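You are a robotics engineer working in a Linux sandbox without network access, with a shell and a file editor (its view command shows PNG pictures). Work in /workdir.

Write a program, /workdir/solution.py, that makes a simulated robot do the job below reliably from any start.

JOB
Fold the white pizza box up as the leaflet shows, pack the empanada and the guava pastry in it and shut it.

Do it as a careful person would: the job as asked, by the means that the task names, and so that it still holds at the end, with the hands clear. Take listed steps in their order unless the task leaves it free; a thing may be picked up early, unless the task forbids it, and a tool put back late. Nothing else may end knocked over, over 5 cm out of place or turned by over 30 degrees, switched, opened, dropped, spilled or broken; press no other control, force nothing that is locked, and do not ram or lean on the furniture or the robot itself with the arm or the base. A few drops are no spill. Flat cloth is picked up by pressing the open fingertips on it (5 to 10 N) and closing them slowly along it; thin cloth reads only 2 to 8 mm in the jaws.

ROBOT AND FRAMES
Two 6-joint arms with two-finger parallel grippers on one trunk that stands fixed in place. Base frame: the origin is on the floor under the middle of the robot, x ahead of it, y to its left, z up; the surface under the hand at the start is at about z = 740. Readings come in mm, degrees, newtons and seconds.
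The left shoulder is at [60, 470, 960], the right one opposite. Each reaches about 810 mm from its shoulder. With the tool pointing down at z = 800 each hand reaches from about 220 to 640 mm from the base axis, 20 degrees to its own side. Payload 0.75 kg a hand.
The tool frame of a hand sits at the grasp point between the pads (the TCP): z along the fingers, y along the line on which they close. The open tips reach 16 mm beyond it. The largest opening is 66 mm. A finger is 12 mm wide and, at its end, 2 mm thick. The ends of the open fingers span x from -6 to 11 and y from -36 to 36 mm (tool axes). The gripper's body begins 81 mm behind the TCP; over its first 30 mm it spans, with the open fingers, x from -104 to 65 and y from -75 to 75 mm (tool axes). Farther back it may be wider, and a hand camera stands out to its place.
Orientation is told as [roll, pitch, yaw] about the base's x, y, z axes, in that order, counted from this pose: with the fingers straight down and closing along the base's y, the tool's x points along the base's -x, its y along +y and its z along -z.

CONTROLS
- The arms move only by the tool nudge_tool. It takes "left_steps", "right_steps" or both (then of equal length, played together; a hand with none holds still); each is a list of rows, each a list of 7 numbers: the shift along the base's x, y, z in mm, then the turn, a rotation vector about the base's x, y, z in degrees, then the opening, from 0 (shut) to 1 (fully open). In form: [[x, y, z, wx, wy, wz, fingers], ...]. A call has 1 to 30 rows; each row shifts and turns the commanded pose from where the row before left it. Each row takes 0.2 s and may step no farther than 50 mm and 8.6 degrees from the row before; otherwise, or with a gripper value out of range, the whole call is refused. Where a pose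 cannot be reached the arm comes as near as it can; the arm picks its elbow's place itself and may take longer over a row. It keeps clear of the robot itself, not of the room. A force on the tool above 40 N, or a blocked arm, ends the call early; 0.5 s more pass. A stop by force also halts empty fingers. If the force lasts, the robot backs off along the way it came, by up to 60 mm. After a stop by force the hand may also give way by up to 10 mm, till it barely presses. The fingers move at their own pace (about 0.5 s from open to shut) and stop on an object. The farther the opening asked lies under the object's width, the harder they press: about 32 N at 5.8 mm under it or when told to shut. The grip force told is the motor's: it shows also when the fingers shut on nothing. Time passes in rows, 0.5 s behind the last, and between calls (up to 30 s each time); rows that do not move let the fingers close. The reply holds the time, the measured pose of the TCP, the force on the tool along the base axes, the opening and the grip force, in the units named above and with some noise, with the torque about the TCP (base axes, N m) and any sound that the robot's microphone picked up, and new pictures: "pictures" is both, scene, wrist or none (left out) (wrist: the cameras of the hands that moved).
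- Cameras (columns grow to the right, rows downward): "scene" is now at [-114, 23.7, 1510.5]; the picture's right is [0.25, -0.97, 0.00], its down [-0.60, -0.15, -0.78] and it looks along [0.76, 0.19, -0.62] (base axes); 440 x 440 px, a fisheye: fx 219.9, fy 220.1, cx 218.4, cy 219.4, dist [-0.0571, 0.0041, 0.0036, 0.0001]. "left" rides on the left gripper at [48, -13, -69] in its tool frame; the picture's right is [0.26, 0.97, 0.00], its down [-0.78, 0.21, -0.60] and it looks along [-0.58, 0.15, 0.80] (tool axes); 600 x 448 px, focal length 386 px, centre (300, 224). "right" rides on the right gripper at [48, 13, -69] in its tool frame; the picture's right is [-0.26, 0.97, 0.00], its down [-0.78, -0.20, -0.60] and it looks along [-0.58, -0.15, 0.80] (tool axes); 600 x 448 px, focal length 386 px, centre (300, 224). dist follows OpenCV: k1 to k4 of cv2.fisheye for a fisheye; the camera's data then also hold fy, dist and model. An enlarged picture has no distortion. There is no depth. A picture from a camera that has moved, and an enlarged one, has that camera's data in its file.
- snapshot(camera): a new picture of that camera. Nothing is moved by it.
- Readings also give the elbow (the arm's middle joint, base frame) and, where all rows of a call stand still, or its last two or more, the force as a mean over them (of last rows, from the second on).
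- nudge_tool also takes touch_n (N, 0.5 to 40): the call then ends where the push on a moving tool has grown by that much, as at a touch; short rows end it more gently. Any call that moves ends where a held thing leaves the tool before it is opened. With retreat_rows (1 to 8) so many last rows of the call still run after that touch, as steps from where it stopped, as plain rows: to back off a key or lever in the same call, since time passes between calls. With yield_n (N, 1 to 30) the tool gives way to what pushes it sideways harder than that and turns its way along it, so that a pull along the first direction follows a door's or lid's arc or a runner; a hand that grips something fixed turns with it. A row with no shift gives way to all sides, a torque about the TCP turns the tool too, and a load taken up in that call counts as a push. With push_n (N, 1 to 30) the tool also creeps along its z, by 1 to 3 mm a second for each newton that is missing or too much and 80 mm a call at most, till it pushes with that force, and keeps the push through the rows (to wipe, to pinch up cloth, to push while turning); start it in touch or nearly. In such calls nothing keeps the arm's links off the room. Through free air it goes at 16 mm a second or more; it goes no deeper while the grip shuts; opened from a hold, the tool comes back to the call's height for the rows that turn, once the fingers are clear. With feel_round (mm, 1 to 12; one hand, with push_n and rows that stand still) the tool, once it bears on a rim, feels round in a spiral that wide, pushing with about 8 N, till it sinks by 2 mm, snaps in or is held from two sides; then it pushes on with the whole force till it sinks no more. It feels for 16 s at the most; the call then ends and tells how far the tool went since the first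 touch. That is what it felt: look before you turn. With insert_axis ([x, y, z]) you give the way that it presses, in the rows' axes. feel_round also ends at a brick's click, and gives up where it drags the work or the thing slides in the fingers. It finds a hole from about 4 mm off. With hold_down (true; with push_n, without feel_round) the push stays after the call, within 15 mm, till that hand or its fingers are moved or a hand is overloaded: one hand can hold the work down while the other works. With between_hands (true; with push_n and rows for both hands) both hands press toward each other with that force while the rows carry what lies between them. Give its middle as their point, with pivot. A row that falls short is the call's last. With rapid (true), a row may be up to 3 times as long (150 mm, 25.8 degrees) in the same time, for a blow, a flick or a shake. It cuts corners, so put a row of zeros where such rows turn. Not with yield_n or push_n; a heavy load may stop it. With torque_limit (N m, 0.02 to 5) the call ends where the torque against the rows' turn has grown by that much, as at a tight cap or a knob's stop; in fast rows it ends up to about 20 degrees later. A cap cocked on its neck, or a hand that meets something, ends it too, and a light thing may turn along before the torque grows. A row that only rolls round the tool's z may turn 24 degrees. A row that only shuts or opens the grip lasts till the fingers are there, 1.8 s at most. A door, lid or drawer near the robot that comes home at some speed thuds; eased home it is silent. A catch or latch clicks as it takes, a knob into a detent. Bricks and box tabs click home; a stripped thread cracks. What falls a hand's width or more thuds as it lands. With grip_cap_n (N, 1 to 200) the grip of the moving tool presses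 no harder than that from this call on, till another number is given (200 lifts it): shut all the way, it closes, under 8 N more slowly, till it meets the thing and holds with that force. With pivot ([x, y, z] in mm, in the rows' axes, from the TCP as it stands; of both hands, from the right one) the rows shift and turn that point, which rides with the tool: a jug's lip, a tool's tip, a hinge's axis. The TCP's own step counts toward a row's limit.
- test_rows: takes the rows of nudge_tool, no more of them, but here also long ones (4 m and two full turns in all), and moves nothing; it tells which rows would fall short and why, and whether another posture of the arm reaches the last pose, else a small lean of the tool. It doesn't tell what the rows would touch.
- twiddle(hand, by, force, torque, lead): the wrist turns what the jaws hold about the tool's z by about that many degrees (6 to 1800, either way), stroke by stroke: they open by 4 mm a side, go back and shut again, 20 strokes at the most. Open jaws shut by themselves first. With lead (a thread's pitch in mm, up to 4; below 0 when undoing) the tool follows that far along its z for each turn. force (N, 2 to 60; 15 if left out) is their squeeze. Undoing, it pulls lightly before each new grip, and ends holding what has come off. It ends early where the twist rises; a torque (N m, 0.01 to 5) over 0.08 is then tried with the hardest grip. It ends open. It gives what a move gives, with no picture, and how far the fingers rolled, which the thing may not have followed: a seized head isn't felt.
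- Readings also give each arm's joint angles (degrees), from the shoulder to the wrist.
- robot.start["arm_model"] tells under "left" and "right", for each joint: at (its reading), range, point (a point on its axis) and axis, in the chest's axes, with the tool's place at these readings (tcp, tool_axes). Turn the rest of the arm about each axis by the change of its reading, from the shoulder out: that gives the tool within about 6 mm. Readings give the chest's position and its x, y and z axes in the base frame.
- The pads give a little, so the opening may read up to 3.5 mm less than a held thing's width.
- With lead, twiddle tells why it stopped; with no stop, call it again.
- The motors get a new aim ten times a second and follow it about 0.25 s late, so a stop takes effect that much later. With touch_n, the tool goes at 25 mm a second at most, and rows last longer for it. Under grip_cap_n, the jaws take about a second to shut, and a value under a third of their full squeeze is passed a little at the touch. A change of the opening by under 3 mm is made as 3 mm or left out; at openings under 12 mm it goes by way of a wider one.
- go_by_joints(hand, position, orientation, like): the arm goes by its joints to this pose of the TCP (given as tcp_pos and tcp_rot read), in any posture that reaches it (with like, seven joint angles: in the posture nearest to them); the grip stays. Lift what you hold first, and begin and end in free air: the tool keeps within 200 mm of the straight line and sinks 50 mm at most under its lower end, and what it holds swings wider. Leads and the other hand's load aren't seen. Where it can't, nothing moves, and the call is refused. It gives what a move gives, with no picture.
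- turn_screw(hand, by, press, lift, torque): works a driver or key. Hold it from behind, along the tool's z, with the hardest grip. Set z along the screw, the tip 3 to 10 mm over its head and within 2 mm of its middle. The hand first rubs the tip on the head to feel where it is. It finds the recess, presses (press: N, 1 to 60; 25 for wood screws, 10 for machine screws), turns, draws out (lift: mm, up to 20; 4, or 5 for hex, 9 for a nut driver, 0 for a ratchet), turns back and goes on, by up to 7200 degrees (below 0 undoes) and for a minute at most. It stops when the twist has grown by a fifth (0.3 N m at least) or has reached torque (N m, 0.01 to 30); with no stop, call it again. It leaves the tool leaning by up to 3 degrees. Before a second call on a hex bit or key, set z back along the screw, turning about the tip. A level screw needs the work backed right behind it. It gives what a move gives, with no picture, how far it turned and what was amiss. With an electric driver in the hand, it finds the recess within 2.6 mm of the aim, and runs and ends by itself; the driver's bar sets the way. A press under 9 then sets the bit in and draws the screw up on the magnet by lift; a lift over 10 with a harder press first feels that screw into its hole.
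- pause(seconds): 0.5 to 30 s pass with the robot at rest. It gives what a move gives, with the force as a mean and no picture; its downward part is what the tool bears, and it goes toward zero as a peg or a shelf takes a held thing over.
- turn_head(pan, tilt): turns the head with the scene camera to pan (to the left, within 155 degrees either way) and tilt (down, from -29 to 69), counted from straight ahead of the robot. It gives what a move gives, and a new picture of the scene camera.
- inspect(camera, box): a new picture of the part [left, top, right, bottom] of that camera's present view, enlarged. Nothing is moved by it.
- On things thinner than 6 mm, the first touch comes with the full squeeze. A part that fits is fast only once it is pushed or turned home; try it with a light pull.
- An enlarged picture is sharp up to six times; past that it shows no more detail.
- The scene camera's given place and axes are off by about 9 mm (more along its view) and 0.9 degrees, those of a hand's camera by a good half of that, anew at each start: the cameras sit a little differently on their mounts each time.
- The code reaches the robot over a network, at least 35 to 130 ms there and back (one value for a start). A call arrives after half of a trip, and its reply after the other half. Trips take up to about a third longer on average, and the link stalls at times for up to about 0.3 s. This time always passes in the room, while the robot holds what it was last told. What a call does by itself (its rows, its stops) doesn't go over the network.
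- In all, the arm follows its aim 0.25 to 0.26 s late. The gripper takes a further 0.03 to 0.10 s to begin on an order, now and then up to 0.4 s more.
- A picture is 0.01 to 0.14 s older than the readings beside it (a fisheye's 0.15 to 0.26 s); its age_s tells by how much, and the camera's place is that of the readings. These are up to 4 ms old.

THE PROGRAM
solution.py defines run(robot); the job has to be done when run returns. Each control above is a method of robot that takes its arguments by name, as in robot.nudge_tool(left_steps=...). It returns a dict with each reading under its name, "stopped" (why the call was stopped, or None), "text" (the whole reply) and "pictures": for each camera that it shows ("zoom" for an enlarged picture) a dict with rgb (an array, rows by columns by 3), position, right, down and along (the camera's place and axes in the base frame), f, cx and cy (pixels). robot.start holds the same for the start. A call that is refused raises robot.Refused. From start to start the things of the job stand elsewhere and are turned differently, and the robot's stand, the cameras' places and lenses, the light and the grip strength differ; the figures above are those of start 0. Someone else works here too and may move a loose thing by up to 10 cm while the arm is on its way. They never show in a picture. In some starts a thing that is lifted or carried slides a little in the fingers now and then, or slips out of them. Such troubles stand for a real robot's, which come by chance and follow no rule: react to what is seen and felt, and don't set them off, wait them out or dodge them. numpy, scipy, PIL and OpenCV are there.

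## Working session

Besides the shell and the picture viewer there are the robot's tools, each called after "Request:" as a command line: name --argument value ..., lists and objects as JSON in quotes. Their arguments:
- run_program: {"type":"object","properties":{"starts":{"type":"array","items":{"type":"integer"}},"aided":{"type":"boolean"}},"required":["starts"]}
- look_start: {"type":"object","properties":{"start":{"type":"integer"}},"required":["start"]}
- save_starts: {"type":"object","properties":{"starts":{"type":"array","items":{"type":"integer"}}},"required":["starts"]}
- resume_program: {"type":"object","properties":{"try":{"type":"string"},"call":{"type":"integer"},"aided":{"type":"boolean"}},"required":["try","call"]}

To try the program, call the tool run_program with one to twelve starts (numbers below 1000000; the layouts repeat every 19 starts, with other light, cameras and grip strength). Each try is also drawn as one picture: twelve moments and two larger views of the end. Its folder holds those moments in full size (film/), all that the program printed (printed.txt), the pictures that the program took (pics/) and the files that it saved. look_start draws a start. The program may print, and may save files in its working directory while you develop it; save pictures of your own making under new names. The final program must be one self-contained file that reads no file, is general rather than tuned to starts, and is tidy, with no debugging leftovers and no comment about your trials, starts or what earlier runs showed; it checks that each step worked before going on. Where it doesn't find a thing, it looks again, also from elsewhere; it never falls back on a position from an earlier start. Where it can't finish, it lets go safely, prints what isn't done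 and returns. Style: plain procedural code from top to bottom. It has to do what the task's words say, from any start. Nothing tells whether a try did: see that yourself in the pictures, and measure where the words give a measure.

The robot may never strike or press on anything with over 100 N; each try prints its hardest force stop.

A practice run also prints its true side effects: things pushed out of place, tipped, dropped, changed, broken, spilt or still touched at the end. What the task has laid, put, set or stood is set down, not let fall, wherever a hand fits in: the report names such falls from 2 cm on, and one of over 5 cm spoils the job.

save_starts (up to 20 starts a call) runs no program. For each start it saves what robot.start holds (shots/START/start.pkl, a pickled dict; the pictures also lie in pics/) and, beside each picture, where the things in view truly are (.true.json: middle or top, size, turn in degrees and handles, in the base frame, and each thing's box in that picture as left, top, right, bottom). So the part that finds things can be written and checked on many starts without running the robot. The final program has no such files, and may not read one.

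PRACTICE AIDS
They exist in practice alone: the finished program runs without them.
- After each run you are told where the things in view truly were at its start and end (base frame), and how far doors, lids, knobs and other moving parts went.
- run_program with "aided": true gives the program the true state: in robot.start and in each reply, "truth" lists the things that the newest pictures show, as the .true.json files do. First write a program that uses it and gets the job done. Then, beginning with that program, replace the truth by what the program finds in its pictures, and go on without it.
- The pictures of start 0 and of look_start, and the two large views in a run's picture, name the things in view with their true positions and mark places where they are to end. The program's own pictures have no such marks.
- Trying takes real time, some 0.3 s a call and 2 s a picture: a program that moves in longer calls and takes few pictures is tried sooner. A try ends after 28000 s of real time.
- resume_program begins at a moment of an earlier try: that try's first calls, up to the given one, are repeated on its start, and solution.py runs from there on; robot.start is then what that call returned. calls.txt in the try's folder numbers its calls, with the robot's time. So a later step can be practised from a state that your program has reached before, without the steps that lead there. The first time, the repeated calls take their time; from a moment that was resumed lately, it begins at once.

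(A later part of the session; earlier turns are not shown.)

```bash
cd /workdir/src && cat b_model.py c_cam.py
```

```text
'## The blank and how it folds'
def mirrored(half): return half+[(-u,v) for u,v in half[::-1]]
OUTLINE=mirrored([(61,334.5),(72.5,296),(77.5,295.5),(77.5,288),(116.5,273),(116.5,183),(110,170),(101,156.5),(91,146),(85,141.5),(77.5,140),(77.5,134),(81,134),(81,84),(84.5,84),(84.5,138),(117,138),(127.3,118),(127.3,83.5),(129,83.5),(129,-83),(127.3,-83),(127,-123),(116.5,-142),(84.5,-142),(84.5,-83),(82,-83),(82,-134.5),(78.5,-134.5),(75.5,-186),(61.5,-186),(60,-189),(29,-189),(27.5,-186)])
SLOTS=[[(26.5,-77),(26.5,-81.5),(63,-81.5),(63,-77)],[(-63,-77),(-63,-81.5),(-26.5,-81.5),(-26.5,-77)]]
'# For each panel: what it hangs on, a point of that crease, the way from the crease to its edge, and its corners.'
PANELS={'floor':(None,None,None,mirrored([(81.5,86.3),(81.5,-86.3)])),
 'front':('floor',(0,-86.3),(0,-1),mirrored([(82,-86.3),(82,-134.5)])),
 'ridge':('front',(0,-134.5),(0,-1),mirrored([(78.5,-134.5),(78.5,-141)])),
 'inner':('ridge',(0,-141),(0,-1),mirrored([(78.5,-141),(75.5,-186)])),
 'back':('floor',(0,86.3),(0,1),mirrored([(81,86.3),(81,134)])),
 'lid':('back',(0,134),(0,1),mirrored([(77.5,134),(77.5,296)])),
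 'flap':('lid',(0,296),(0,1),mirrored([(72.5,296),(61,334.5)]))}
NEAR,FAR=-1,1
for side in(NEAR,FAR):
    for part,parent,crease,out,corners in(('wall','floor',(81.5,0),(1,0),[(81.5,83.5),(129,83.5),(129,-83.5),(81.5,-83.5)]),
      ('back ear',('wall',side),(0,83.5),(0,1),[(84.5,83.5),(84.5,138),(117,138),(127.3,118),(127.3,83.5)]),
      ('front ear',('wall',side),(0,-83.5),(0,-1),[(84.5,-83.5),(84.5,-142),(116.5,-142),(127,-123),(127.3,-83.5)]),
      ('wing','lid',(77.5,0),(1,0),[(77.5,140),(85,141.5),(91,146),(101,156.5),(110,170),(116.5,183),(116.5,273),(77.5,288)])):
        PANELS[part,side]=(parent,*(np.multiply(points,[side,1]) for points in(crease,out,corners)))
def panel_pose(name,state):
    """The turn and the shift that take a panel from the flat blank to where it is in a state, or in many states.

    A state has the floor's x, y and yaw and the angle of each fold; the ridge's two creases bend alike.
    """
    parent,crease,out,_=PANELS[name]
    if parent is None:
        return turn(np.multiply.outer(state['yaw'],[0,0,1])),np.stack(np.broadcast_arrays(state['x'],state['y'],TABLE),-1)[...,None]
    A,shift=panel_pose(parent,state); pivot=np.c_[[*crease,CARD/2]]
    R=turn(np.multiply.outer(state['ridge' if name=='inner' else name],[out[1],-out[0],0]))
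    return A@R,A@(pivot-R@pivot)+shift
def hangs_on(name,folds): return name is not None and (name in folds or hangs_on(PANELS[name][0],folds))
'## Cameras'
def project(camera,points):
    """The pixels at which a camera sees points."""
    ray=np.asarray(points,float)-camera['position']; x,y,z=(ray@camera[axis] for axis in('right','down','along'))
    if camera.get('model')=='fisheye':
        radius=np.hypot(x,y)+1e-9; angle=np.arctan2(radius,z)
        scale=angle*np.polyval([*camera['dist'][::-1],1],angle**2)/radius
        return np.stack([camera['cx']+camera['f']*scale*x,camera['cy']+camera['fy']*scale*y],-1)
    z=np.maximum(z,1.)
    return np.stack([camera['cx']+camera['f']*x/z,camera['cy']+camera['f']*y/z],-1)
def shifted(camera,shift,R):
    """The camera after a shift and a turn about its own place."""
    return dict(camera,position=camera['position']+shift,**{axis:R@camera[axis] for axis in('right','down','along')})
def corrected(camera,error): return shifted(camera,error[:3],turn(error[3:]))
def carried(camera,old,new):
    """The camera after the frame that it rides on went from one pose to another."""
    R=new[1]@old[1].T
    return shifted(camera,new[0]+R@(camera['position']-old[0])-camera['position'],R)
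def prepared(camera):
    """Adds the picture's blue part, in which white card stands out, and a mask of the black robot."""
    blue=cv2.GaussianBlur(camera['rgb'][...,2].astype(np.float32),(0,0),.8); value=camera['rgb'].max(2)
    dark=cv2.morphologyEx((value<.36*np.percentile(value,92)).astype(np.uint8),cv2.MORPH_OPEN,np.ones((11,11)))
    return dict(camera,white=blue*200/np.percentile(blue,92),dark=cv2.dilate(dark,np.ones((7,7))))
def turn_head(pan,tilt): S.scene=dict(call('turn_head',pan=pan,tilt=tilt)['pictures']['scene'],rgb=None)
def head_picture(points):
    """An enlarged picture of the head camera that takes in these points."""
    pixels=project(corrected(S.scene,S.head),points); middle=(pixels.min(0)+pixels.max(0))/2
    half=np.maximum(np.ptp(pixels,axis=0)/2,36)
    frame=np.clip(np.r_[middle-half,middle+half],0,439).astype(int).tolist()
    return prepared(call('inspect',camera='scene',box=frame)['pictures']['zoom'])
def hand_picture(hand,reply):
    """A hand camera's picture, with the camera given in the tool's frame, and the joint angles."""
    pose=read_pose(reply,hand)
    return prepared(dict(carried(reply['pictures'][hand],pose,(NONE,np.eye(3))),hand=hand,q=inverse(hand,*pose)))
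def true_camera(picture,offset=None,mount=None):
    """Where the camera truly was; without an offset and a mount, by the calibration."""
    if 'hand' not in picture: return corrected(picture,S.head if mount is None else mount)
    hand=picture['hand']
    if mount is None: offset,mount=S.arm[hand].offset,S.arm[hand].mount
    return carried(corrected(picture,mount),(NONE,np.eye(3)),forward(hand,picture['q']+offset))
def around(place,u,v):
    """The corners of a patch of the table round a place, from u[0] to u[1] and from v[0] to v[1]."""
    return placed(place,[(a,b,0) for a in u for b in v])
'## Finding the flat blank'
def rim(corners):
    """Points along the edges of a polygon, with the normals that point to the card."""
    points,normals=[],[]
    for a,b in zip(np.array(corners),np.roll(corners,-1,0)):
        length=np.linalg.norm(b-a)
        for s in np.arange(2.5,length-2,4) if length>8 else []:
            points.append([*(a+(b-a)*s/length),CARD]); normals.append([(b-a)[1]/length,(a-b)[0]/length,0])
    return np.array(points),np.array(normals)
RIM,RIM_NORMALS=map(np.vstack,zip(*map(rim,[OUTLINE]+SLOTS)))
SLITS=(abs(abs(RIM[:,0])-83)<3)&(abs(RIM[:,1])<139)|(abs(RIM[:,0])<65)&(abs(RIM[:,1]+79)<5)
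def match_blank(camera,centre,span,yaws):
    """The place within `span` of the centre at which the blank's outline lies best on a picture."""
    cell=3.; count=int((span+350)/cell); margin=int(350/cell)
    xs,ys=(c+np.arange(-count,count+1)*cell for c in centre[:2])
    grid=np.stack(np.broadcast_arrays(xs[:,None],ys,TABLE+CARD),-1); pixels=project(camera,grid).astype(np.float32)
    white,dark=(cv2.remap(camera[k],pixels,None,cv2.INTER_LINEAR) for k in('white','dark'))
    seen=(pixels>2).all(-1)&(pixels<np.array(camera['white'].shape[::-1])-3).all(-1)&((grid-camera['position'])@camera['along']>20)
    seen=cv2.erode((seen&(dark==0)).astype(np.uint8),np.ones((5,5)))
    slope=np.stack(np.gradient(cv2.GaussianBlur(white,(0,0),1.)),-1)*seen[...,None]; size=np.linalg.norm(slope,axis=-1,keepdims=True)
    slope=cv2.GaussianBlur((slope*size/(size**2+25)).astype(np.float32),(0,0),1.5)
    matches=[]
    for yaw in yaws:
        pattern=np.zeros((2*margin+1,2*margin+1,2),np.float32); cells=np.round((RIM[~SLITS]@rz(yaw).T)[:,:2]/cell).astype(int)+margin
        np.add.at(pattern,tuple(cells.T),(RIM_NORMALS[~SLITS]@rz(yaw).T)[:,:2])
        score=cv2.matchTemplate(slope,pattern,cv2.TM_CCORR); i,j=np.unravel_index(score.argmax(),score.shape)
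        matches.append((score[i,j],xs[i+margin],ys[j+margin],yaw))
    return np.array(max(matches)[1:])
def find_edges(camera,points,normals,tangents,width,least=10):
    """For points on edges that are brighter toward their normals: the nearest such edges in the picture."""
    pixels=project(camera,points); along=project(camera,points+tangents)-pixels
    across=np.c_[along[:,1],-along[:,0]]/(np.linalg.norm(along,axis=1)[:,None]+1e-9)
    across*=np.where(((project(camera,points+normals)-pixels)*across).sum(1)<0,-1,1)[:,None]
    steps=np.arange(-width-1,width+1.1,.5); lines=(pixels[:,None]+across[:,None]*steps[:,None]).transpose(2,0,1)[::-1]
    value=map_coordinates(camera['white'],lines,order=1,cval=np.nan)
    hidden=np.isnan(value)|(map_coordinates(camera['dark'],lines,order=0,cval=1)>0)
    rise=np.where(hidden[:,4:]|hidden[:,:-4],0,value[:,4:]-value[:,:-4]); steps=steps[2:-2]
    best=np.clip((rise*np.exp(-.5*(steps/width)**2)).argmax(1),1,len(steps)-2)
    before,peak,after=(rise[np.arange(len(rise)),best+k] for k in(-1,0,1))
    shift=steps[best]+np.clip(.25*(before-after)/np.minimum(before-2*peak+after,-1e-6),-.5,.5)
    seen=~hidden[:,len(steps)//2+2]&((points-camera['position'])@camera['along']>30)
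    return pixels+across*shift[:,None],across,seen&(peak>least),seen
def misfit(camera,points,pixels,across): return ((project(camera,points)-pixels)*across).sum(1)
def trace_blank(camera,wide):
    """Lays the outline on a picture; gives the edge points that agree with it, and their share of those in view."""
    points=placed(S.box,RIM); normals=RIM_NORMALS@S.axes.T; error=np.zeros(6)
    if wide:
        found=match_blank(camera,S.box,75,S.box[2]+np.arange(-12,12.1,2))
        camera=carried(camera,(placed(found,NONE),rz(found[2])),(on_box(0,0,0),S.axes))
    for width in(24,16,10,6,4,3):
        pixels,across,ok,seen=find_edges(corrected(camera,error),points,normals,np.cross(normals,[0,0,1]),width); ok&=~SLITS|(width<7)
        error=least_squares(lambda e:np.r_[misfit(corrected(camera,e),points[ok],pixels[ok],across[ok]),e[:3]/20,e[3:]/4],error,loss='cauchy',f_scale=max(.7,width/6),max_nfev=15).x
    ok&=abs(misfit(corrected(camera,error),points,pixels,across))<1.5
    return (RIM[ok],pixels[ok],across[ok]),ok.sum()/max(seen.sum(),150)
def find_blank():
    """Looks over the table for the flat blank, from several head positions if need be."""
    for pan,tilt in(HEAD,(-10,48),(35,48)):
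        turn_head(pan,tilt)
        picture=head_picture(around((380,70,0),(-260,330),(-370,480)))
        set_box(match_blank(true_camera(picture),(380,90),260,np.arange(-75,76,3)))
        picture['edges'],share=trace_blank(true_camera(picture),False)
        if share>.6: return picture
    raise Hitch('the blank is not to be seen')
'## Calibration: the arms and the cameras are set right by looking at the flat blank'
HEAD=(10,55)
def finger_edges():
    """Points on the outlines of the open fingertips, in the tool's frame, with their normals and tangents."""
    rows=[]
    for s in(-1,1):
        a,b=np.array([-1.53,33*s,16]),np.array([8.29,33*s,16])
        for start,along,normal in((a,b-a,[0,0,1]),(a,np.array([-10.5,2.8*s,-30]),[-1,0,0]),(b+[0,2*s,0],np.array([4.5,9.4*s,-22]),[.3,s,.5])):
            rows+=[(start+f*along,normal,along/np.linalg.norm(along)) for f in np.linspace(.15,.9,12)]
    return np.array(rows,float).transpose(1,0,2)
FINGERS=finger_edges()
def fit_mount(pictures):
    """How a hand's camera sits on its mount, from the open fingers, which stand still in all its pictures."""
    grey=cv2.GaussianBlur(np.mean([p['rgb'].mean(2) for p in pictures],0).astype(np.float32),(0,0),.8)
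    camera=dict(pictures[0],white=np.sqrt(grey/np.percentile(grey,90))*200,dark=0*grey); points=FINGERS[0]; fits=[]
    for depth in(0,-8,8):
        mount=np.array([0,0,depth,0,0,0.])
        for width in(60,45,30,18,10,5,3):
            pixels,across,ok,_=find_edges(corrected(camera,mount),*FINGERS,width,8)
            mount=least_squares(lambda m:np.r_[misfit(corrected(camera,m),points[ok],pixels[ok],across[ok]),m[:3]/8,m[3:]/.6*(1+width/4)],mount,loss='soft_l1',f_scale=max(.5,width/10)).x
        fits.append(((ok&(abs(misfit(corrected(camera,mount),points,pixels,across))<1)).mean(),mount))
        if fits[-1][0]>.9: break
    return max(fits,key=lambda fit:fit[0])
def adjust(pictures,mounts):
    """Finds the joint offsets, the camera errors and the blank's place that explain all traced outlines at once."""
    tips=FINGERS[0][[0,11,36,47]]; usual=np.array([40,22,95,5,62,-20.])
    def unpack(x): return x[:3],x[3:9],dict(zip(SIDE,x[9:].reshape(2,2,6)))
    def tips_seen(camera,mount): return (tips-camera['position']-mount[:3])@turn(mount[3:])
    def residuals(x):
        box,head,arms=unpack(x); out=[head[:3]/7,head[3:]/.7]
        for picture in pictures:
            camera=true_camera(picture,*arms[picture['hand']]) if 'hand' in picture else true_camera(picture,mount=head)
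            points,pixels,across=picture['edges']; out.append(.3*misfit(camera,placed(box,points),pixels,across))
        for hand,(offset,mount) in arms.items():
            camera,by_fingers=mounts[hand]
            out+=[offset/[2,1.5,2,4,3,4],mount[3:]/.35,jacobian(hand,usual)[:3]@np.radians(offset)/4,(tips_seen(camera,mount)-tips_seen(camera,by_fingers)).ravel()/.25]
        return np.concatenate(out)
    fit=least_squares(residuals,np.concatenate([S.box,S.head]+[np.r_[arm.offset,arm.mount] for arm in S.arm.values()]),max_nfev=12)
    box,S.head,arms=unpack(fit.x); set_box(box)
    for hand,arm in S.arm.items():
        read=inverse(hand,*arm.goal[:2])-arm.offset
        arm.offset,arm.mount=arms[hand]; arm.goal=free(*forward(hand,read+arm.offset))
    return np.sqrt(np.mean(fit.fun**2))/.3
def view_pose(hand,point,R,distance):
    """The goal from which a hand's camera looks at a point, drawn in to where the arm reaches."""
    s=SIDE[hand]; p=point-R@(np.array([-.58,-.15*s,.8])*distance+[48,13*s,-69])
    while reach(hand,p,R)>555: p=p+5*rz(bearing(*(shoulder(hand)-p)[:2]))[:,0]
    return free(p,R)
def calibrate():
    """Shows the blank to each hand's camera from three sides and fits the robot's errors to that."""
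    hurry(**{hand:aside(hand) for hand in SIDE})
    traced=[find_blank()]; taken={hand:[] for hand in SIDE}; mounts={}
    for lean,toward,roll,distance,v in((5,90,75,330,70),(12,150,35,270,60),(15,20,110,280,90)):
        reply=hurry(pictures='wrist',rest=1,**{hand:view_pose(hand,on_box(0,50-s*v,0),upright(lean,toward*s,roll*s),distance) for hand,s in SIDE.items()})
        for hand,arm in S.arm.items():
            picture=hand_picture(hand,reply); taken[hand].append(picture)
            agreed,arm.mount=fit_mount(taken[hand]); mounts[hand]=picture,arm.mount
            for wide in(False,True) if any(p.get('hand')==hand for p in traced) else (True,False):
                picture['edges'],share=trace_blank(true_camera(picture),wide)
                if share>.7:
                    traced.append(picture); break
            note(hand,agreed,share,len(picture['edges'][0]))
        error=adjust(traced,mounts)
    note('rms',error,S.box,S.head,*[(a.offset,a.mount) for a in S.arm.values()])
    before=S.box
    hurry(**{hand:aside(hand) for hand in SIDE}); find_blank()
    moved=np.linalg.norm(S.box-before); note('moved',moved)
    if moved<6: set_box(before)
    return moved<6 and error<1.3 and all(sum(p.get('hand')==hand for p in traced)>=2 for hand in SIDE)
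```

```bash
cd /workdir/src && cat e_job.py
```

```text
'## Holding and sliding the box'
def press(hand,u,v,force,R,over=70):
    """The way down to pressing on the card with the shut fingertips."""
    return [raised(hand,over)]+[at((u,v,z),R) for z in(over,22,7)]+[at((u,v,CARD),R,push=(0,0,-force*f)) for f in(.4,.8,1)]
def look_again():
    """Looks where a hand has nudged the box; it is a hitch if the box has gone much farther."""
    before=S.box; look()
    if np.linalg.norm((S.box-before)*[1,1,1.5])>18: raise Hitch('the box has been moved')
def pin(hand,u,v,force,R):
    """Holds the box down with a hand, unless it does so there already, and looks where that has left the box."""
    goal=S.arm[hand].goal
    if not goal.push.any() or np.linalg.norm(tip(hand)[:2]-[u,v])>9 or np.linalg.norm(turn_vector(R@goal.R.T))>9:
        hurry(**{hand:press(hand,u,v,force,R)}); look_again()
    elif abs(goal.push[2]+force)>1: go(least=2,**{hand:goal._replace(push=np.array([0,0,-force]))})
def braced(hand,force):
    """The holding hand's goal, leaning against a sideways force."""
    goal=S.arm[hand].goal; return goal._replace(push=goal.push*[0,0,1]+S.axes@force)
def holding_card(hand): return S.reply[hand+'_grip_width']>.9
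def step_back(*hands,height=75):
    """Takes hands up and out of the view."""
    hurry(**{hand:aside(hand,height) for hand in hands})
    for hand in hands:
        if np.linalg.norm(lag(hand))>10: jump(hand,*S.arm[hand].goal[:2])
def foothold(hand,way):
    """Where and how a hand can best press on the card to drag it along a way; None if it can't."""
    flat,rolled=S.fold['front']<15,S.fold['front']>80; yaw=way[-1][2]
    if hand=='left':
        R=upright(15,90,0) if flat or rolled else tilted(3,-26)
        rows=range(10,260,15) if flat else [42] if not rolled else range(175,260,15) if S.fold['back']+S.fold['lid']<3 else []
    else:
        R=upright(25,90+yaw,yaw-90*rolled); rows=(-160,-145,-130) if flat else (-14,-29) if rolled and not S.packed else []
    def cost(point):
        tips=[placed(place,[*point,0]) for place in way]
        spans=np.array([reach(hand,p-16*R[:,2],R) for p in tips]); x=np.array(tips)[:,0]
        return 10*np.maximum(0,[spans-570,(320 if flat else 270)-spans,275-x,x-450]).max()+np.hypot(point[0],point[1]-rows[-1 if hand=='right' and flat else 0]-120*(hand=='left' and flat))
    points=[(u,v) for u in(range(-60,61,15) if flat else(-15,0,15)) for v in rows]
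    best=min(points,key=cost,default=None)
    if best and reach(hand,on_box(*best,0)-16*R[:,2],R)<598: return best,R
def stages(target): return np.linspace(S.box,target,2+int(abs(target[2]-S.box[2])/12))
def drag(target,*hands):
    """Hands that press on the card draw it to a place; they lean into its friction and make up for their lag."""
    way=stages(target); feet={hand:tip(hand) for hand in hands}; goals={hand:[] for hand in hands}
    for before,place in zip(way,way[1:]):
        set_box(place)
        for hand,foot in feet.items():
            goal=S.arm[hand].goal; shift=placed(place,foot)-placed(before,foot)
            push=goal.push-.45*goal.push[2]*shift/max(np.linalg.norm(shift),4)
            goals[hand]+=[goal._replace(p=placed(p,foot)-goal.R@goal.point,push=push) for p in(before,place)]
    go(step=12,**goals)
    ends={hand:way[-1] for hand,way in goals.items()}
    leads={hand:S.axes@(feet[hand]-tip(hand))-13*end.push/end.push[2] for hand,end in ends.items()}
    go(least=2,**{hand:end._replace(p=end.p+leads[hand]*[1,1,0]) for hand,end in ends.items()})
    go(**{hand:end._replace(push=end.push*[0,0,1]) for hand,end in ends.items()})
def clear_place(x):
    """A place for the blank, this far from the robot, that is in easy reach and clear of the baking sheet."""
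    food=survey_food()
    if len(food)<2: return np.array([x,175,0])
    a,b=(place[:2] for place in food.values())
    sheet=around([*(a+b)/2,bearing(*(a-b))],(-110,110),(-75,75))[[0,1,3,2],:2].astype(np.float32)
    def cost(place):
        overlap=max(cv2.pointPolygonTest(sheet,point[:2].tolist(),True) for point in placed(place,RIM[RIM[:,1]<-120]))
        return 5*max(0,overlap+10)+place[1]-2*place[2]
    return np.array(min(([x,y,yaw] for y in range(145,201,5) for yaw in(0,-5,-10)),key=cost))
def slide(target,slack=1):
    """Drags the box to a place under the fingertips; it takes both hands to turn it."""
    S.place=target
    for attempt in range(6):
        feet={hand:foot for hand in SIDE if (foot:=foothold(hand,stages(target)))}
        way=np.array(target if len(feet)==2 else [*target[:2],S.box[2]]); miss=way-S.box
        if not feet or max(np.hypot(*miss[:2])/8,abs(miss[2])/3)<slack+attempt/6: return
        idle=[hand for hand in SIDE if hand not in feet and S.arm[hand].goal.push.any()]
        if idle: step_back(*idle)
        hurry(**{hand:press(hand,*point,7,R) for hand,(point,R) in feet.items()})
        drag(way,*feet)
        step_back(*feet); look()
    raise Hitch('the box does not slide to its place')
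def get_ready():
    """Finds the blank, draws it to where both hands reach it, and calibrates on it."""
    for hand,s in SIDE.items(): jump(hand,[300,-430*s,1000],upright(0,0,30*s))
    find_blank(); S.found_x=max(S.found_x,S.box[0]); slide(clear_place(350),3)
    return calibrate()
'## Side walls and ears'
def blade(heading,roll,along):
    """For the edge that faces a heading: a function that places the outer finger of the open hand, and that heading."""
    outward=rz(heading)[:,0]
    def place(r,z,out=0,up=0,lean=12,grip=1):
        R=aim(lean,heading+180,roll)
        return at(rz(heading)@[r,along,z],R,grip,np.sign(R[:,1]@S.axes@outward),outward*out+[0,0,up])
    return place,outward
def curve(place,crease):
    """A function that places the finger on an arc round a crease, pushing toward it and along the arc."""
    def arc(angle,r,inward=0,onward=0,**how):
        c,s=cos_sin(angle); return place(crease+r*c,.5+r*s,-inward*c-onward*s,onward*c,**how)
    return arc
def touch_down(hand,way):
    """Lands a fingertip on the table; gives the force by which it presses harder than lightly."""
    go(step=10,**{hand:way})
    return np.clip(S.reply[hand+'_wrist_force'][2]-7,-2,12)
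def scoop(hand,holder,place,outward,edge,length,force,lean,top=29):
    """Bends a flat panel up by pushing on its cut edge, and then gets the fingertip under it."""
    force+=2*S.attempt; give=.4*force
    hurry(**{hand:[raised(hand,75),place(edge+9,75,lean=6),place(edge+9,20,lean=6)]})
    ease=touch_down(hand,[place(edge+9,4,lean=6),place(edge+9,.5,0,-3,lean=6)])
    go(least=3,**{hand:[place(edge,.5,-5,ease/2-2,lean=6),place(edge-give,.5,-force,ease/2-2,lean=4)],holder:braced(holder,outward*give)})
    arc=curve(place,edge-give-length)
    go(step=length/19,**{hand:[arc(a,length-2*min(1,a/12),force,min(1,a/14)*170/length,lean=2) for a in np.array([.1,.28,.48,.76,1])*top]})
    r,z=tip(hand)@outward,min(tip(hand)[2],.7*length)
    edge=np.clip(r-np.sqrt(length**2-z**2)+length,edge-7,edge)
    ease=touch_down(hand,[place(r+12,z*.8,lean=6),place(edge+8,7,lean=lean),place(edge+7,.5,0,-3,lean=lean)])
    go(least=3,**{hand:place(edge-4,.5,-8,ease-2,lean=lean)})
    return curve(place,min(edge,tip(hand)@outward+1)-length)
def fold_wall(side):
    """Raises a side wall and presses it far over for a while, so that it springs back to about upright."""
    name='wall',side
    slide(clear_place(333 if side==FAR else np.clip(S.found_x,405,426)))
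    pin('right',5,-48,20,tilted(5-5*side,42))
    place,outward=blade(90-90*side,-90,8 if side==FAR else -12)
    if S.fold[name]<20:
        arc=scoop('left','right',place,outward,129,47.5,14,20)
        go(left=[arc(a,r,8,2,lean=20) for a,r in((10,45),(20,43.5),(32,42.5),(45,42))],step=4.5)
    else:
        arc=curve(place,81.5); angle=np.clip(S.fold[name]-30,2,50)
        hurry(left=[place(135,75,lean=20),arc(angle,58,lean=20),arc(angle,42,lean=20)])
    over=[arc(a,36,0,push,lean=20,grip=.5) for a,push in((100,3),(120,4),(135,6),(145,7))]
    go(left=[arc(60,38,2,lean=20),arc(80,36,lean=20)]+over,right=braced('right',NONE),step=9,rest=2)
    wait(8)
    go(left=[arc(130,36,lean=20,grip=.5),arc(100,38,lean=20,grip=.5),arc(60,42,grip=.5),place(112,70,grip=.5)])
    step_back('left','right'); look({name:84})
    return S.fold[name]>76
def ear_arc(side,end,R,grip=0):
    """A function that places the fingers beside an ear (`end`: -1 front, 1 back) that is folded in by an angle."""
    def arc(angle,z=45,r=35):
        c,s=cos_sin(angle); return at((side*(83.5-r*s),end*(83.5+r*c),z),R,grip,depth=25)
    return arc
def fold_front_ear(side):
    """The left fingers back the wall while the right ones sweep its front ear in."""
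    name='front ear',side
    if side==FAR: slide(clear_place(340))
    pin('left',65 if side==FAR else -68,40,12,tilted(3,-16))
    arc=ear_arc(side,-1,tilted(15 if side==FAR else 0,22))
    hurry(right=[raised('right',70),arc(-55,95,46),arc(-55,45,46)])
    go(right=[arc(a) for a in(-25,0,20,50,75,95,112)],step=14,rest=2)
    wait(5)
    go(right=[arc(90),arc(65),arc(40),arc(40,95)])
    step_back('left','right'); look({name:78})
    return S.fold[name]>60
def fold_back_ear(side):
    """The left hand takes a back ear from above and turns it in."""
    name='back ear',side
    pin('right',0,-128,15,tilted(0,25))
    def grip(angle,opening,z=47): return ear_arc(side,1,aim(0,0,side*(angle-90)),opening)(angle,z,30)
    start=S.fold[name]
    hurry(left=[grip(start,.7,100),grip(start,.7)])
    go(left=grip(start,0),rest=2)
    go(left=[grip(a,0) for a in np.linspace(start,108,6)[1:]],swing=8,rest=4)
    go(left=[grip(85,0),grip(62,0)],swing=8)
    go(left=grip(62,.6),rest=1)
    step_back('left'); look({name:58})
    return S.fold[name]>40
'## The front wall, which rolls over the ears'
WORK_PLACE=[331,80,2]
def ray(angle):
    c,s=cos_sin(angle); return np.array([-c,s])
def on_front(wall,along,out=1.5):
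    """(v, z) of a point on the outside of the front wall when that is raised by an angle."""
    return [-86.3,CARD/2]+along*ray(wall)+out*ray(wall-90)
def on_inner(wall,curl,along,out=1.5):
    """The same for the inner wall, which is curled over by a further angle."""
    return on_front(wall,48.2,0)+6.5*ray(wall+curl/2)+along*ray(wall+curl)+out*ray(wall+curl-90)
def prong(point,lean,push=(0,0),gap=66,finger=-1,u=0):
    """The right hand's goal with its outer (-1) or inner (1) fingertip at a point (v, z)."""
    return at((u,*point),aim(lean,90),gap/66,finger,(0,*push))
def hold_behind():
    """The left hand holds the floor down while the right one works on the front wall."""
    pin('left',0,42,16,tilted(3,-26))
def lane():
    """Where along the inner wall's edge a finger can lie low without touching the food before it."""
    pieces=[in_box(name,place) for name,place in survey_food().items()]
    spans=[points[points[:,1]>-300,0] for points in pieces if points[:,1].max()>-268]
    return max(range(-50,51,5),key=lambda u:min([28]+[max(span.min()-u,u-span.max()) for span in spans])-abs(u)/50)
def crease_ridge():
    """Takes the inner wall so deep that the pads keep its own crease straight, and twists it up round the ridge's."""
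    step_back('right'); hold_behind()
    def grip(wall,total,opening=0,back=2.5,push=0):
        return at((0,*on_front(wall,48.2,0)+back*ray(total)),aim(90-total,90),opening,push=(0,0,-push))
    wall=S.fold['front']; total=min(90,wall+2*S.fold['ridge'])
    if total<45:
        u=lane(); scoop('right','left',*blade(-90,0,u),186+3*(abs(u)>23),99.7,8,45,25)
        go(right=[prong(on_front(*x),45,u=u*share) for *x,share in((8,88,1),(18,75,1),(26,62,.5),(30,51,0))],left=braced('left',NONE),step=8)
        wall,total=30,45
        go(right=[prong(on_front(wall,51),45,gap=gap) for gap in(44,22,8)],least=2)
    else:
        hurry(right=grip(wall,total,.6,70)); go(right=grip(wall,total,.6),step=12)
    go(right=grip(wall,total),rest=3)
    if not holding_card('right'): raise Hitch('the inner wall is not in the jaws')
    most=max(angle for angle in range(80,113) if angle==80 or reach('right',*grip(2,angle)[:2])<588)
    go(right=[grip(wall*(1-f)+2*f,total*(1-f)+most*f,push=5*f) for f in np.linspace(.2,1,5)],rest=2)
    wait(5)
    go(right=[grip(18,75),grip(36,82)])
    go(right=grip(36,82,.5),rest=1)
    go(right=[prong((-150,28),20),prong((-150,10),45),prong(on_front(8,43,2.5),45)],step=15,swing=8)
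    go(right=[prong(on_front(wall,43,2.5),45,-4*ray(wall-90)) for wall in(20,32,45,60,75,85)],step=10,rest=4)
    go(right=[prong(on_front(60,43),45),prong((-135,28),45),prong((-180,73),45)],step=20)
    step_back('right'); look({'front':41,'ridge':29})
    return S.fold['front']>25 and 2*S.fold['ridge']>35
def roll_front():
    """Rolls the inner wall down over the ears and clamps it to the front wall until its tabs click into the floor."""
    slide(WORK_PLACE); hold_behind()
    def poke(wall,curl,force,out=1.5): return prong(on_inner(wall,curl,25,out),30,-force*ray(wall+curl-90),50,1)
    def clasp(wall,curl,push,force):
        point=on_inner(wall,curl,np.interp(curl,[110,150],[25,32])); across=point-on_front(wall,np.interp(curl,[85,150],[39,18]))
        return prong(point,max(2,bearing(*across)),(push,-force),np.hypot(*across),1)
    def clamp(v,z,lean,opening,force=0): return at((0,v,z),aim(lean,90),opening,push=(0,0,-force))
    wall=S.fold['front']; curl=np.clip(2*S.fold['ridge'],40,100)
    hurry(right=[prong((-150,z),30,gap=50,finger=1) for z in(130,95)]+[poke(wall,curl,0,14)])
    way=[poke(wall,curl,0),poke(58,max(curl,60),2),poke(71,max(curl,64),2)]
    way+=[clasp(w,max(c,curl),*forces) for w,c,*forces in((84,74,5,3),(89,82,6,4),(89,92,6,6),(89,104,5,8),(89,116,4,9),(89,128,3,9),(89,140,2,8),(89,153,2,6),(89,167,2,5))]
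    creep('right',way)
    def seat():
        go(right=[clamp(-80,16,0,.42),clamp(-80,12,-6,.42)],least=2,rest=2,loose=True)
        if 'click' in go(right=clamp(-83,12,-6,0),rest=4,grip_cap_n=200,loose=True)['text']: return True
        return S.reply['right_grip_width']<12 and any('click' in go(right=clamp(-85,12,-4,0,force),least=2,rest=6,grip_cap_n=squeeze,loose=True)['text'] for squeeze,force in((14,4),(11,6),(9,8),(7,8)))
    any(seat() for attempt in range(4))
    go(right=clamp(-83,16,0,.5),rest=2,grip_cap_n=200,loose=True)
    step_back('right'); look({'front':90,'ridge':90,('wall',NEAR):90,('wall',FAR):90,('front ear',NEAR):90,('front ear',FAR):90})
    return S.fold['front']>80
'## Back wall, lid, wings and flap'
def hold_floor():
    """The right hand holds the box's floor down while the left one works on the lid."""
    if S.arm['left'].goal.push.any(): step_back('left')
    slide(WORK_PLACE,1 if S.fold['back']+S.fold['lid']<3 else 2)
    pin('right',0,-14,16,aim(24,90,-90))
def crease_back_ear(side):
    """Presses a back ear well over, so that it stays square to its wall and the back wall can close on it."""
    name='back ear',side
    hold_floor()
    arc=ear_arc(side,1,tilted(3 if side==FAR else -5,-22)); start=min(25,S.fold[name]-32)
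    hurry(left=[raised('left',70),arc(start,95,42),arc(start,45,42)])
    go(left=[arc(a) for a in(50,75,95,110,122)],step=14,rest=2)
    wait(7)
    go(left=[arc(95),arc(65),arc(45),arc(45,95)])
    step_back('left'); look({name:92})
    return S.fold[name]>84
def lid_frame(wall,bend):
    """A point on the lid's crease and the lid's axes, when the back wall and the lid are folded by these angles."""
    return np.array([0,86.3,CARD/2])+rx(wall)@[0,47.7,0],rx(wall+bend)
def gripping(frame,crease,out,angle,inset,slant,opening,back,flip):
    """A grip on a panel that is folded by an angle round a crease of the lid; `out` points to its edge when flat."""
    origin,A=frame; out=np.array(out,float); line=np.cross(out,[0,0,1]); panel=A@turn(line*angle); c,s=cos_sin(slant)
    z=-(out*c+abs(line)*s); y=np.array([0,0,-flip])
    return at(origin+A@crease+panel@(out*inset-z*back),S.axes@panel@np.c_[np.cross(y,z),y,z],opening)
def flap_grip(wall,bend,angle=0,opening=0,back=0): return gripping(lid_frame(wall,bend),[0,162,0],[0,1,0],angle,14,0,opening,back,1)
def raise_back():
    """Loosens the lid from the table, takes it by its flap and raises the back wall with it."""
    hold_floor()
    place,outward=blade(90,0,0)
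    if S.fold['back']+S.fold['lid']<8:
        hurry(left=[raised('left',70),place(343,70,lean=6),place(343,20,lean=6)])
        ease=touch_down('left',[place(343,4,lean=6),place(343,.5,0,-4,lean=6)])
        S.arm['left'].heading*=0
        go(left=place(329,-1,-6-S.attempt,ease,lean=6),least=3)
        arc=curve(place,tip('left')@outward-200.5)
        go(left=[arc(a,r,force+S.attempt,lean=lean) for a,r,force,lean in((1,200,6,6),(4,200,6,6),(10,199.5,6,8),(18,199,6,12),(27,198,5,16),(36,197,4,20),(44,197,3,26))],step=14,rest=5)
        go(left=[arc(30,200,lean=28),arc(16,204,lean=35),place(350,25,lean=45)],step=20)
        look({'lid':12})
        if S.fold['back']+S.fold['lid']<2.5: raise Hitch('the lid stays flat')
        go(left=[place(345,4,lean=50),place(312,4,lean=52),place(308,30,lean=56),flap_grip(4,30,0,1)],step=14,swing=8)
        wall,bend=4,34
    else:
        wall,bend=S.fold['back'],S.fold['lid']
        hurry(left=[flap_grip(wall,bend,0,1,70),flap_grip(wall,bend,0,1)])
    go(left=flap_grip(wall,bend),rest=2)
    go(left=[flap_grip(*x) for x in((12,50),(22,70),(26,88))],swing=8,rest=10)
    go(left=[flap_grip(*x) for x in((50,62),(75,40),(90,29))],swing=8)
    wait(5)
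    go(left=[flap_grip(72,33),flap_grip(50,37)])
    go(left=flap_grip(50,37,0,1),rest=2)
    go(left=flap_grip(50,37,0,1,60))
    step_back('left',height=290); look({'back':42,'lid':36})
    return S.fold['back']>25 and S.fold['back']+S.fold['lid']>62
def fold_wing(side):
    """Takes a wing of the lid by its end and twists it far over, so that it springs back to square."""
    name='wing',side
    hold_floor()
    frame=lid_frame(S.fold['back'],S.fold['lid']); start=S.fold[name]
    def grip(angle,opening,back=0): return gripping(frame,[77.5*side,128,0],[side,0,0],angle,24,62 if side==FAR else 64,opening,back,side)
    opening=1 if start<45 else .5
    hurry(left=[raised('left',290),grip(start,opening,65)])
    go(left=grip(start,opening))
    go(left=grip(start,0),rest=2)
    go(left=[grip(a,0) for a in np.linspace(start,160+2*S.attempt,8)[1:]],swing=8,rest=2)
    wait(7)
    go(left=[grip(a,0) for a in(138,116,94)],swing=8)
    go(left=grip(94,.25),rest=1)
    go(left=grip(94,.25,65))
    step_back('left',height=290); look({name:88})
    return S.fold[name]>83
def fold_flap():
    """Takes the flap and bends it over while the lid is laid back, which leaves the box open for packing."""
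    hold_floor()
    wall,bend,start=S.fold['back'],S.fold['lid'],S.fold['flap']
    def grip(share,angle,opening,back=0): return flap_grip(wall*share,8+(bend-8)*share,angle,opening,back)
    hurry(left=[raised('left',290),grip(1,start,1,60)])
    go(left=grip(1,start,1))
    go(left=grip(1,start,0),rest=2)
    go(left=[grip(share,max(start,125*(1-share)),0) for share in(.8,.6,.4,.2,0)],swing=8,rest=2)
    wait(5)
    wall,bend=40,24
    go(left=[grip(share,angle,0) for share,angle in((.15,100),(.3,80),(.42,72))],swing=8)
    go(left=grip(.42,72,.3),rest=1)
    go(left=grip(.42,72,.3,70))
    step_back('left',height=200); step_back('right'); look({'back':10,'lid':21,'flap':69})
    return S.fold['flap']>50
'## Packing'
def survey_food(wanted=tuple(FOOD)):
    """Looks with the head camera for the food: on the right of the table, and then all over it."""
    food={}
    for x,y in(((250,660),(-430,-20)),((220,560),(-120,300)),((200,720),(-520,520))):
        for name,(place,_) in find_food(true_camera(head_picture(around(NONE,x,y)))).items(): food.setdefault(name,place)
        if all(name in food for name in wanted): break
    return food
def in_box(name,place):
    """The points of a piece that lies at a place, on the box's axes."""
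    return (placed(place,FOOD[name])-on_box(0,0,0))@S.axes
def is_packed(name,place): return (abs(in_box(name,place)[:,:2]-[0,2])<69).all()
def food_grip(name,place):
    """The tool's axes for taking a piece across its width, and the way that its length points, to the left."""
    heading=(place[2]+30)%180-30; straight=np.sign(np.cos(np.radians(place[2]-heading)))
    usual=3*straight if name=='empanada' else 0
    def axes(cant): return rz(heading)@rx(-cant)@upright(17,0,0)
    cant=min(usual+np.array([0,4,-4,8,-8,12,-12]),key=lambda c:abs(c-usual)+max(0,reach('right',placed(place,[0,0,25]),axes(c))-585))
    return axes(cant),heading
def pack(name):
    """Takes a piece gently by its sides, carries it low to the box and sets it down on its side of the floor."""
    food=survey_food((name,))
    if name not in food: raise Hitch(f'the {name} is not to be seen')
    place=food[name]
    if S.attempt>1 and is_packed(name,place):
        S.packed[name]=place; return True
    for attempt in range(3):
        R,heading=food_grip(name,place)
        above=free(placed(place,[0,0,15])-R@[-50,0,135],R)
        reply=hurry(right=above,rest=1,pictures='wrist')
        seen=find_food(true_camera(hand_picture('right',reply)))
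        if name not in seen: raise Hitch(f'the {name} is not where it was')
        moved=np.linalg.norm(seen[name][0][:2]-place[:2]); place=seen[name][0]; note(name,food[name],seen[name])
        if moved<20: break
    R,heading=food_grip(name,place); low=33*abs(R[2,1])+1.5
    def over(place,R,z,opening,force=0): return Goal(placed(place,[0,0,z+low])-R@[3.4,0,16],R,opening,np.array([0,0,-force]),np.array([3.4,0,16]))
    go(right=over(place,R,45,1))
    go(right=[over(place,R,12,1),over(place,R,4,1,1)],step=8,rest=1)
    go(right=over(place,R,4,0,1),rest=9,grip_cap_n=5)
    if not 40<S.reply['right_grip_width']<62: raise Hitch(f'the {name} is not in the jaws')
    go(right=[over(place,R,14,0),over(place,R,40,0)],step=8); look()
    spin=S.box[2]+90-heading; turned=rz(spin)@R
    if name=='empanada': u=33*np.sign(np.cos(np.radians(place[2]-heading)))
    else:
        other=in_box('empanada',S.packed['empanada'])[:,0]; side=-np.sign(other.mean())
        u=side*np.clip((side*other).max()+38,24,34)
    def at_box(v,z,opening=0,force=0): return over(on_box(u,v,0).tolist()[:2]+[0],turned,z,opening,force)
    go(right=[at_box(-170,40),at_box(-150,62),at_box(2,62)],step=25)
    go(right=[at_box(2,12),at_box(2,CARD,0,1)],step=8,rest=1)
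    opening=min(.94,(S.reply['right_grip_width']+10)/66)
    go(right=at_box(2,CARD+1,opening),rest=2,grip_cap_n=200)
    go(right=at_box(2,60,opening),step=12)
    step_back('right'); look()
    seen=find_food(true_camera(head_picture(around(S.box,(-100,130),(-110,110)))),CARD); note(seen)
    if name not in seen: return False
    S.packed[name]=seen[name][0]
    return is_packed(name,seen[name][0])
'## Shutting'
def shut_lid():
    """The left hand pushes the back wall up and the lid down; the right one holds the box, then tucks the flap in."""
    def horn(v,z,force=0,brace=0,gap=16): return at((0,v,z),aim(42,90),gap/66,1,(0,brace,-force))
    def outside(wall,bend,along,clear=0):
        origin,A=lid_frame(wall,bend); return origin+A@[0,along,-2.5-clear],A[:,2]
    def shove(wall,bend,along,lean,clear=0,force=0):
        point,normal=outside(wall,bend,along,clear); return at(point,aim(lean,-90),push=normal*force)
    def heave(wall,gap=0,height=42): return at([0,86.3,CARD/2]+rx(wall)@[0,height,-2],aim(63,-90),gap/66,1,rx(wall)@[0,0,wall/18])
    def clasp(bend,force=4,behind=4,wall=90):
        low=[0,86.3,CARD/2]+rx(wall)@[0,30,-2]
        along=min(np.arange(30,70,.25),key=lambda r:abs(np.linalg.norm(outside(wall,bend,r)[0]-low)-66))
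        point,normal=outside(wall,bend,along); across=point-low
        return at(point,aim(bearing(-across[1],across[2]),-90),1,-1,normal*force-[0,behind,0])
    def tuck(bend,flap,along=20,clear=0):
        origin,A=lid_frame(90,bend); return at(origin+A@([0,162,0]+rx(flap)@[0,along,-2.5-clear]),aim(45,90))
    wall,bend=S.fold['back'],S.fold['lid']
    behind=[at((0,330,190),aim(55,-90)),shove(wall,bend,200,60,45),shove(wall,bend,140,60,35)]
    hurry(right=[raised('right',80),horn(-105,80),horn(-97,58)],left=[raised('left',190)]+behind)
    go(right=[horn(-75,58),horn(-75,46,10)],step=8,rest=2); look_again()
    pushes=[shove(w,max(b,bend),along,62,force=1) for w,b,along in((22,26,128),(32,35,80),(36,36,40),(42,35,8)) if w>wall+8]
    go(left=pushes+[heave(max(wall,52)),heave(70),heave(88),heave(88,33),heave(88,66,37)],right=horn(-75,46,10,3),step=12)
    go(left=[clasp(max(38,bend),wall=88)]+[clasp(b) for b in(44,52,58) if b>bend],right=horn(-75,46,10,6),step=7)
    go(left=clasp(59,0,0),right=horn(-75,46,5),least=2)
    go(right=horn(-75,48,gap=30),least=3)
    go(right=[horn(-77,60,gap=30),horn(-110,72,gap=30),at((0,-150,90),aim(45,90))],step=14)
    look({'back':88,'lid':50})
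    bend=S.fold['lid']+S.fold['back']-90; flap=S.fold['flap']
    go(right=tuck(bend,flap,clear=22),step=20)
    go(right=[tuck(bend,flap+5),tuck(bend+4,88),tuck(64,97),tuck(73,100),tuck(78,100,17),tuck(82,98,13)],left=[clasp(bend,2,1),clasp(bend+4,3,4),clasp(64,4,6),clasp(73,5,6),clasp(78,6,6),clasp(83,6,5)],step=8,rest=1)
    look({'back':90,'lid':83,'flap':95})
    go(right=[tuck(82,98,12,15),at((0,-125,100),aim(45,90))],left=clasp(84,6,1),step=14)
    go(left=clasp(90,12,1),step=5,rest=3)
    wait(5)
    go(left=raised('left',45),step=4)
    step_back('left','right',height=130); wait(3); look({'lid':91,'flap':88})
    return S.fold['back']>80 and S.fold['lid']+S.fold['back']>172
'## The job'
STEPS=[('get the blank ready',get_ready),('fold the far side wall',fold_wall,FAR),('fold the near side wall',fold_wall,NEAR),
 ('fold the near front ear',fold_front_ear,NEAR),('fold the far front ear',fold_front_ear,FAR),('fold the near back ear',fold_back_ear,NEAR),('fold the far back ear',fold_back_ear,FAR),
 ('raise the front wall',crease_ridge),('roll the front wall in',roll_front),('crease the far back ear',crease_back_ear,FAR),('crease the near back ear',crease_back_ear,NEAR),
 ('raise the back wall',raise_back),('fold the near wing',fold_wing,NEAR),('fold the far wing',fold_wing,FAR),('fold the flap',fold_flap),
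 ('pack the empanada',pack,'empanada'),('pack the guava pastry',pack,'pastry'),('shut the lid',shut_lid)]
def let_go():
    """Opens what grips, draws both hands back along their fingers and takes them out of the way."""
    for hand,arm in S.arm.items():
        for attempt in range(3):
            try:
                stay(hand); opening=min(1,(S.reply[hand+'_grip_width']+12)/66)
                go(grip_cap_n=200,rest=2,**{hand:arm.goal._replace(grip=opening)})
                go(step=15,**{hand:arm.goal._replace(p=arm.goal.p-50*arm.goal.R[:,2]+[0,0,10])})
                step_back(hand,height=250 if hand=='left' else 120)
                jump(hand,*arm.goal[:2])
                break
            except Hitch as hitch: print('while letting go:',hitch)
def work(step,*arguments):
    """Tries a step until it has worked, three times at the most."""
    for S.attempt in range(3):
        try:
            if S.attempt and step is not get_ready: look(); slide(S.place,3)
            if step(*arguments): return True
        except Hitch as hitch:
            print('hitch:',hitch); let_go()
    return False
def run(robot):
    begin(robot)
    for done,(_,*step) in enumerate(STEPS):
        if not work(*step):
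            let_go(); print('Not done:',', '.join(what for what,*_ in STEPS[done:])); return
    print('The box is folded, packed and shut.')
```

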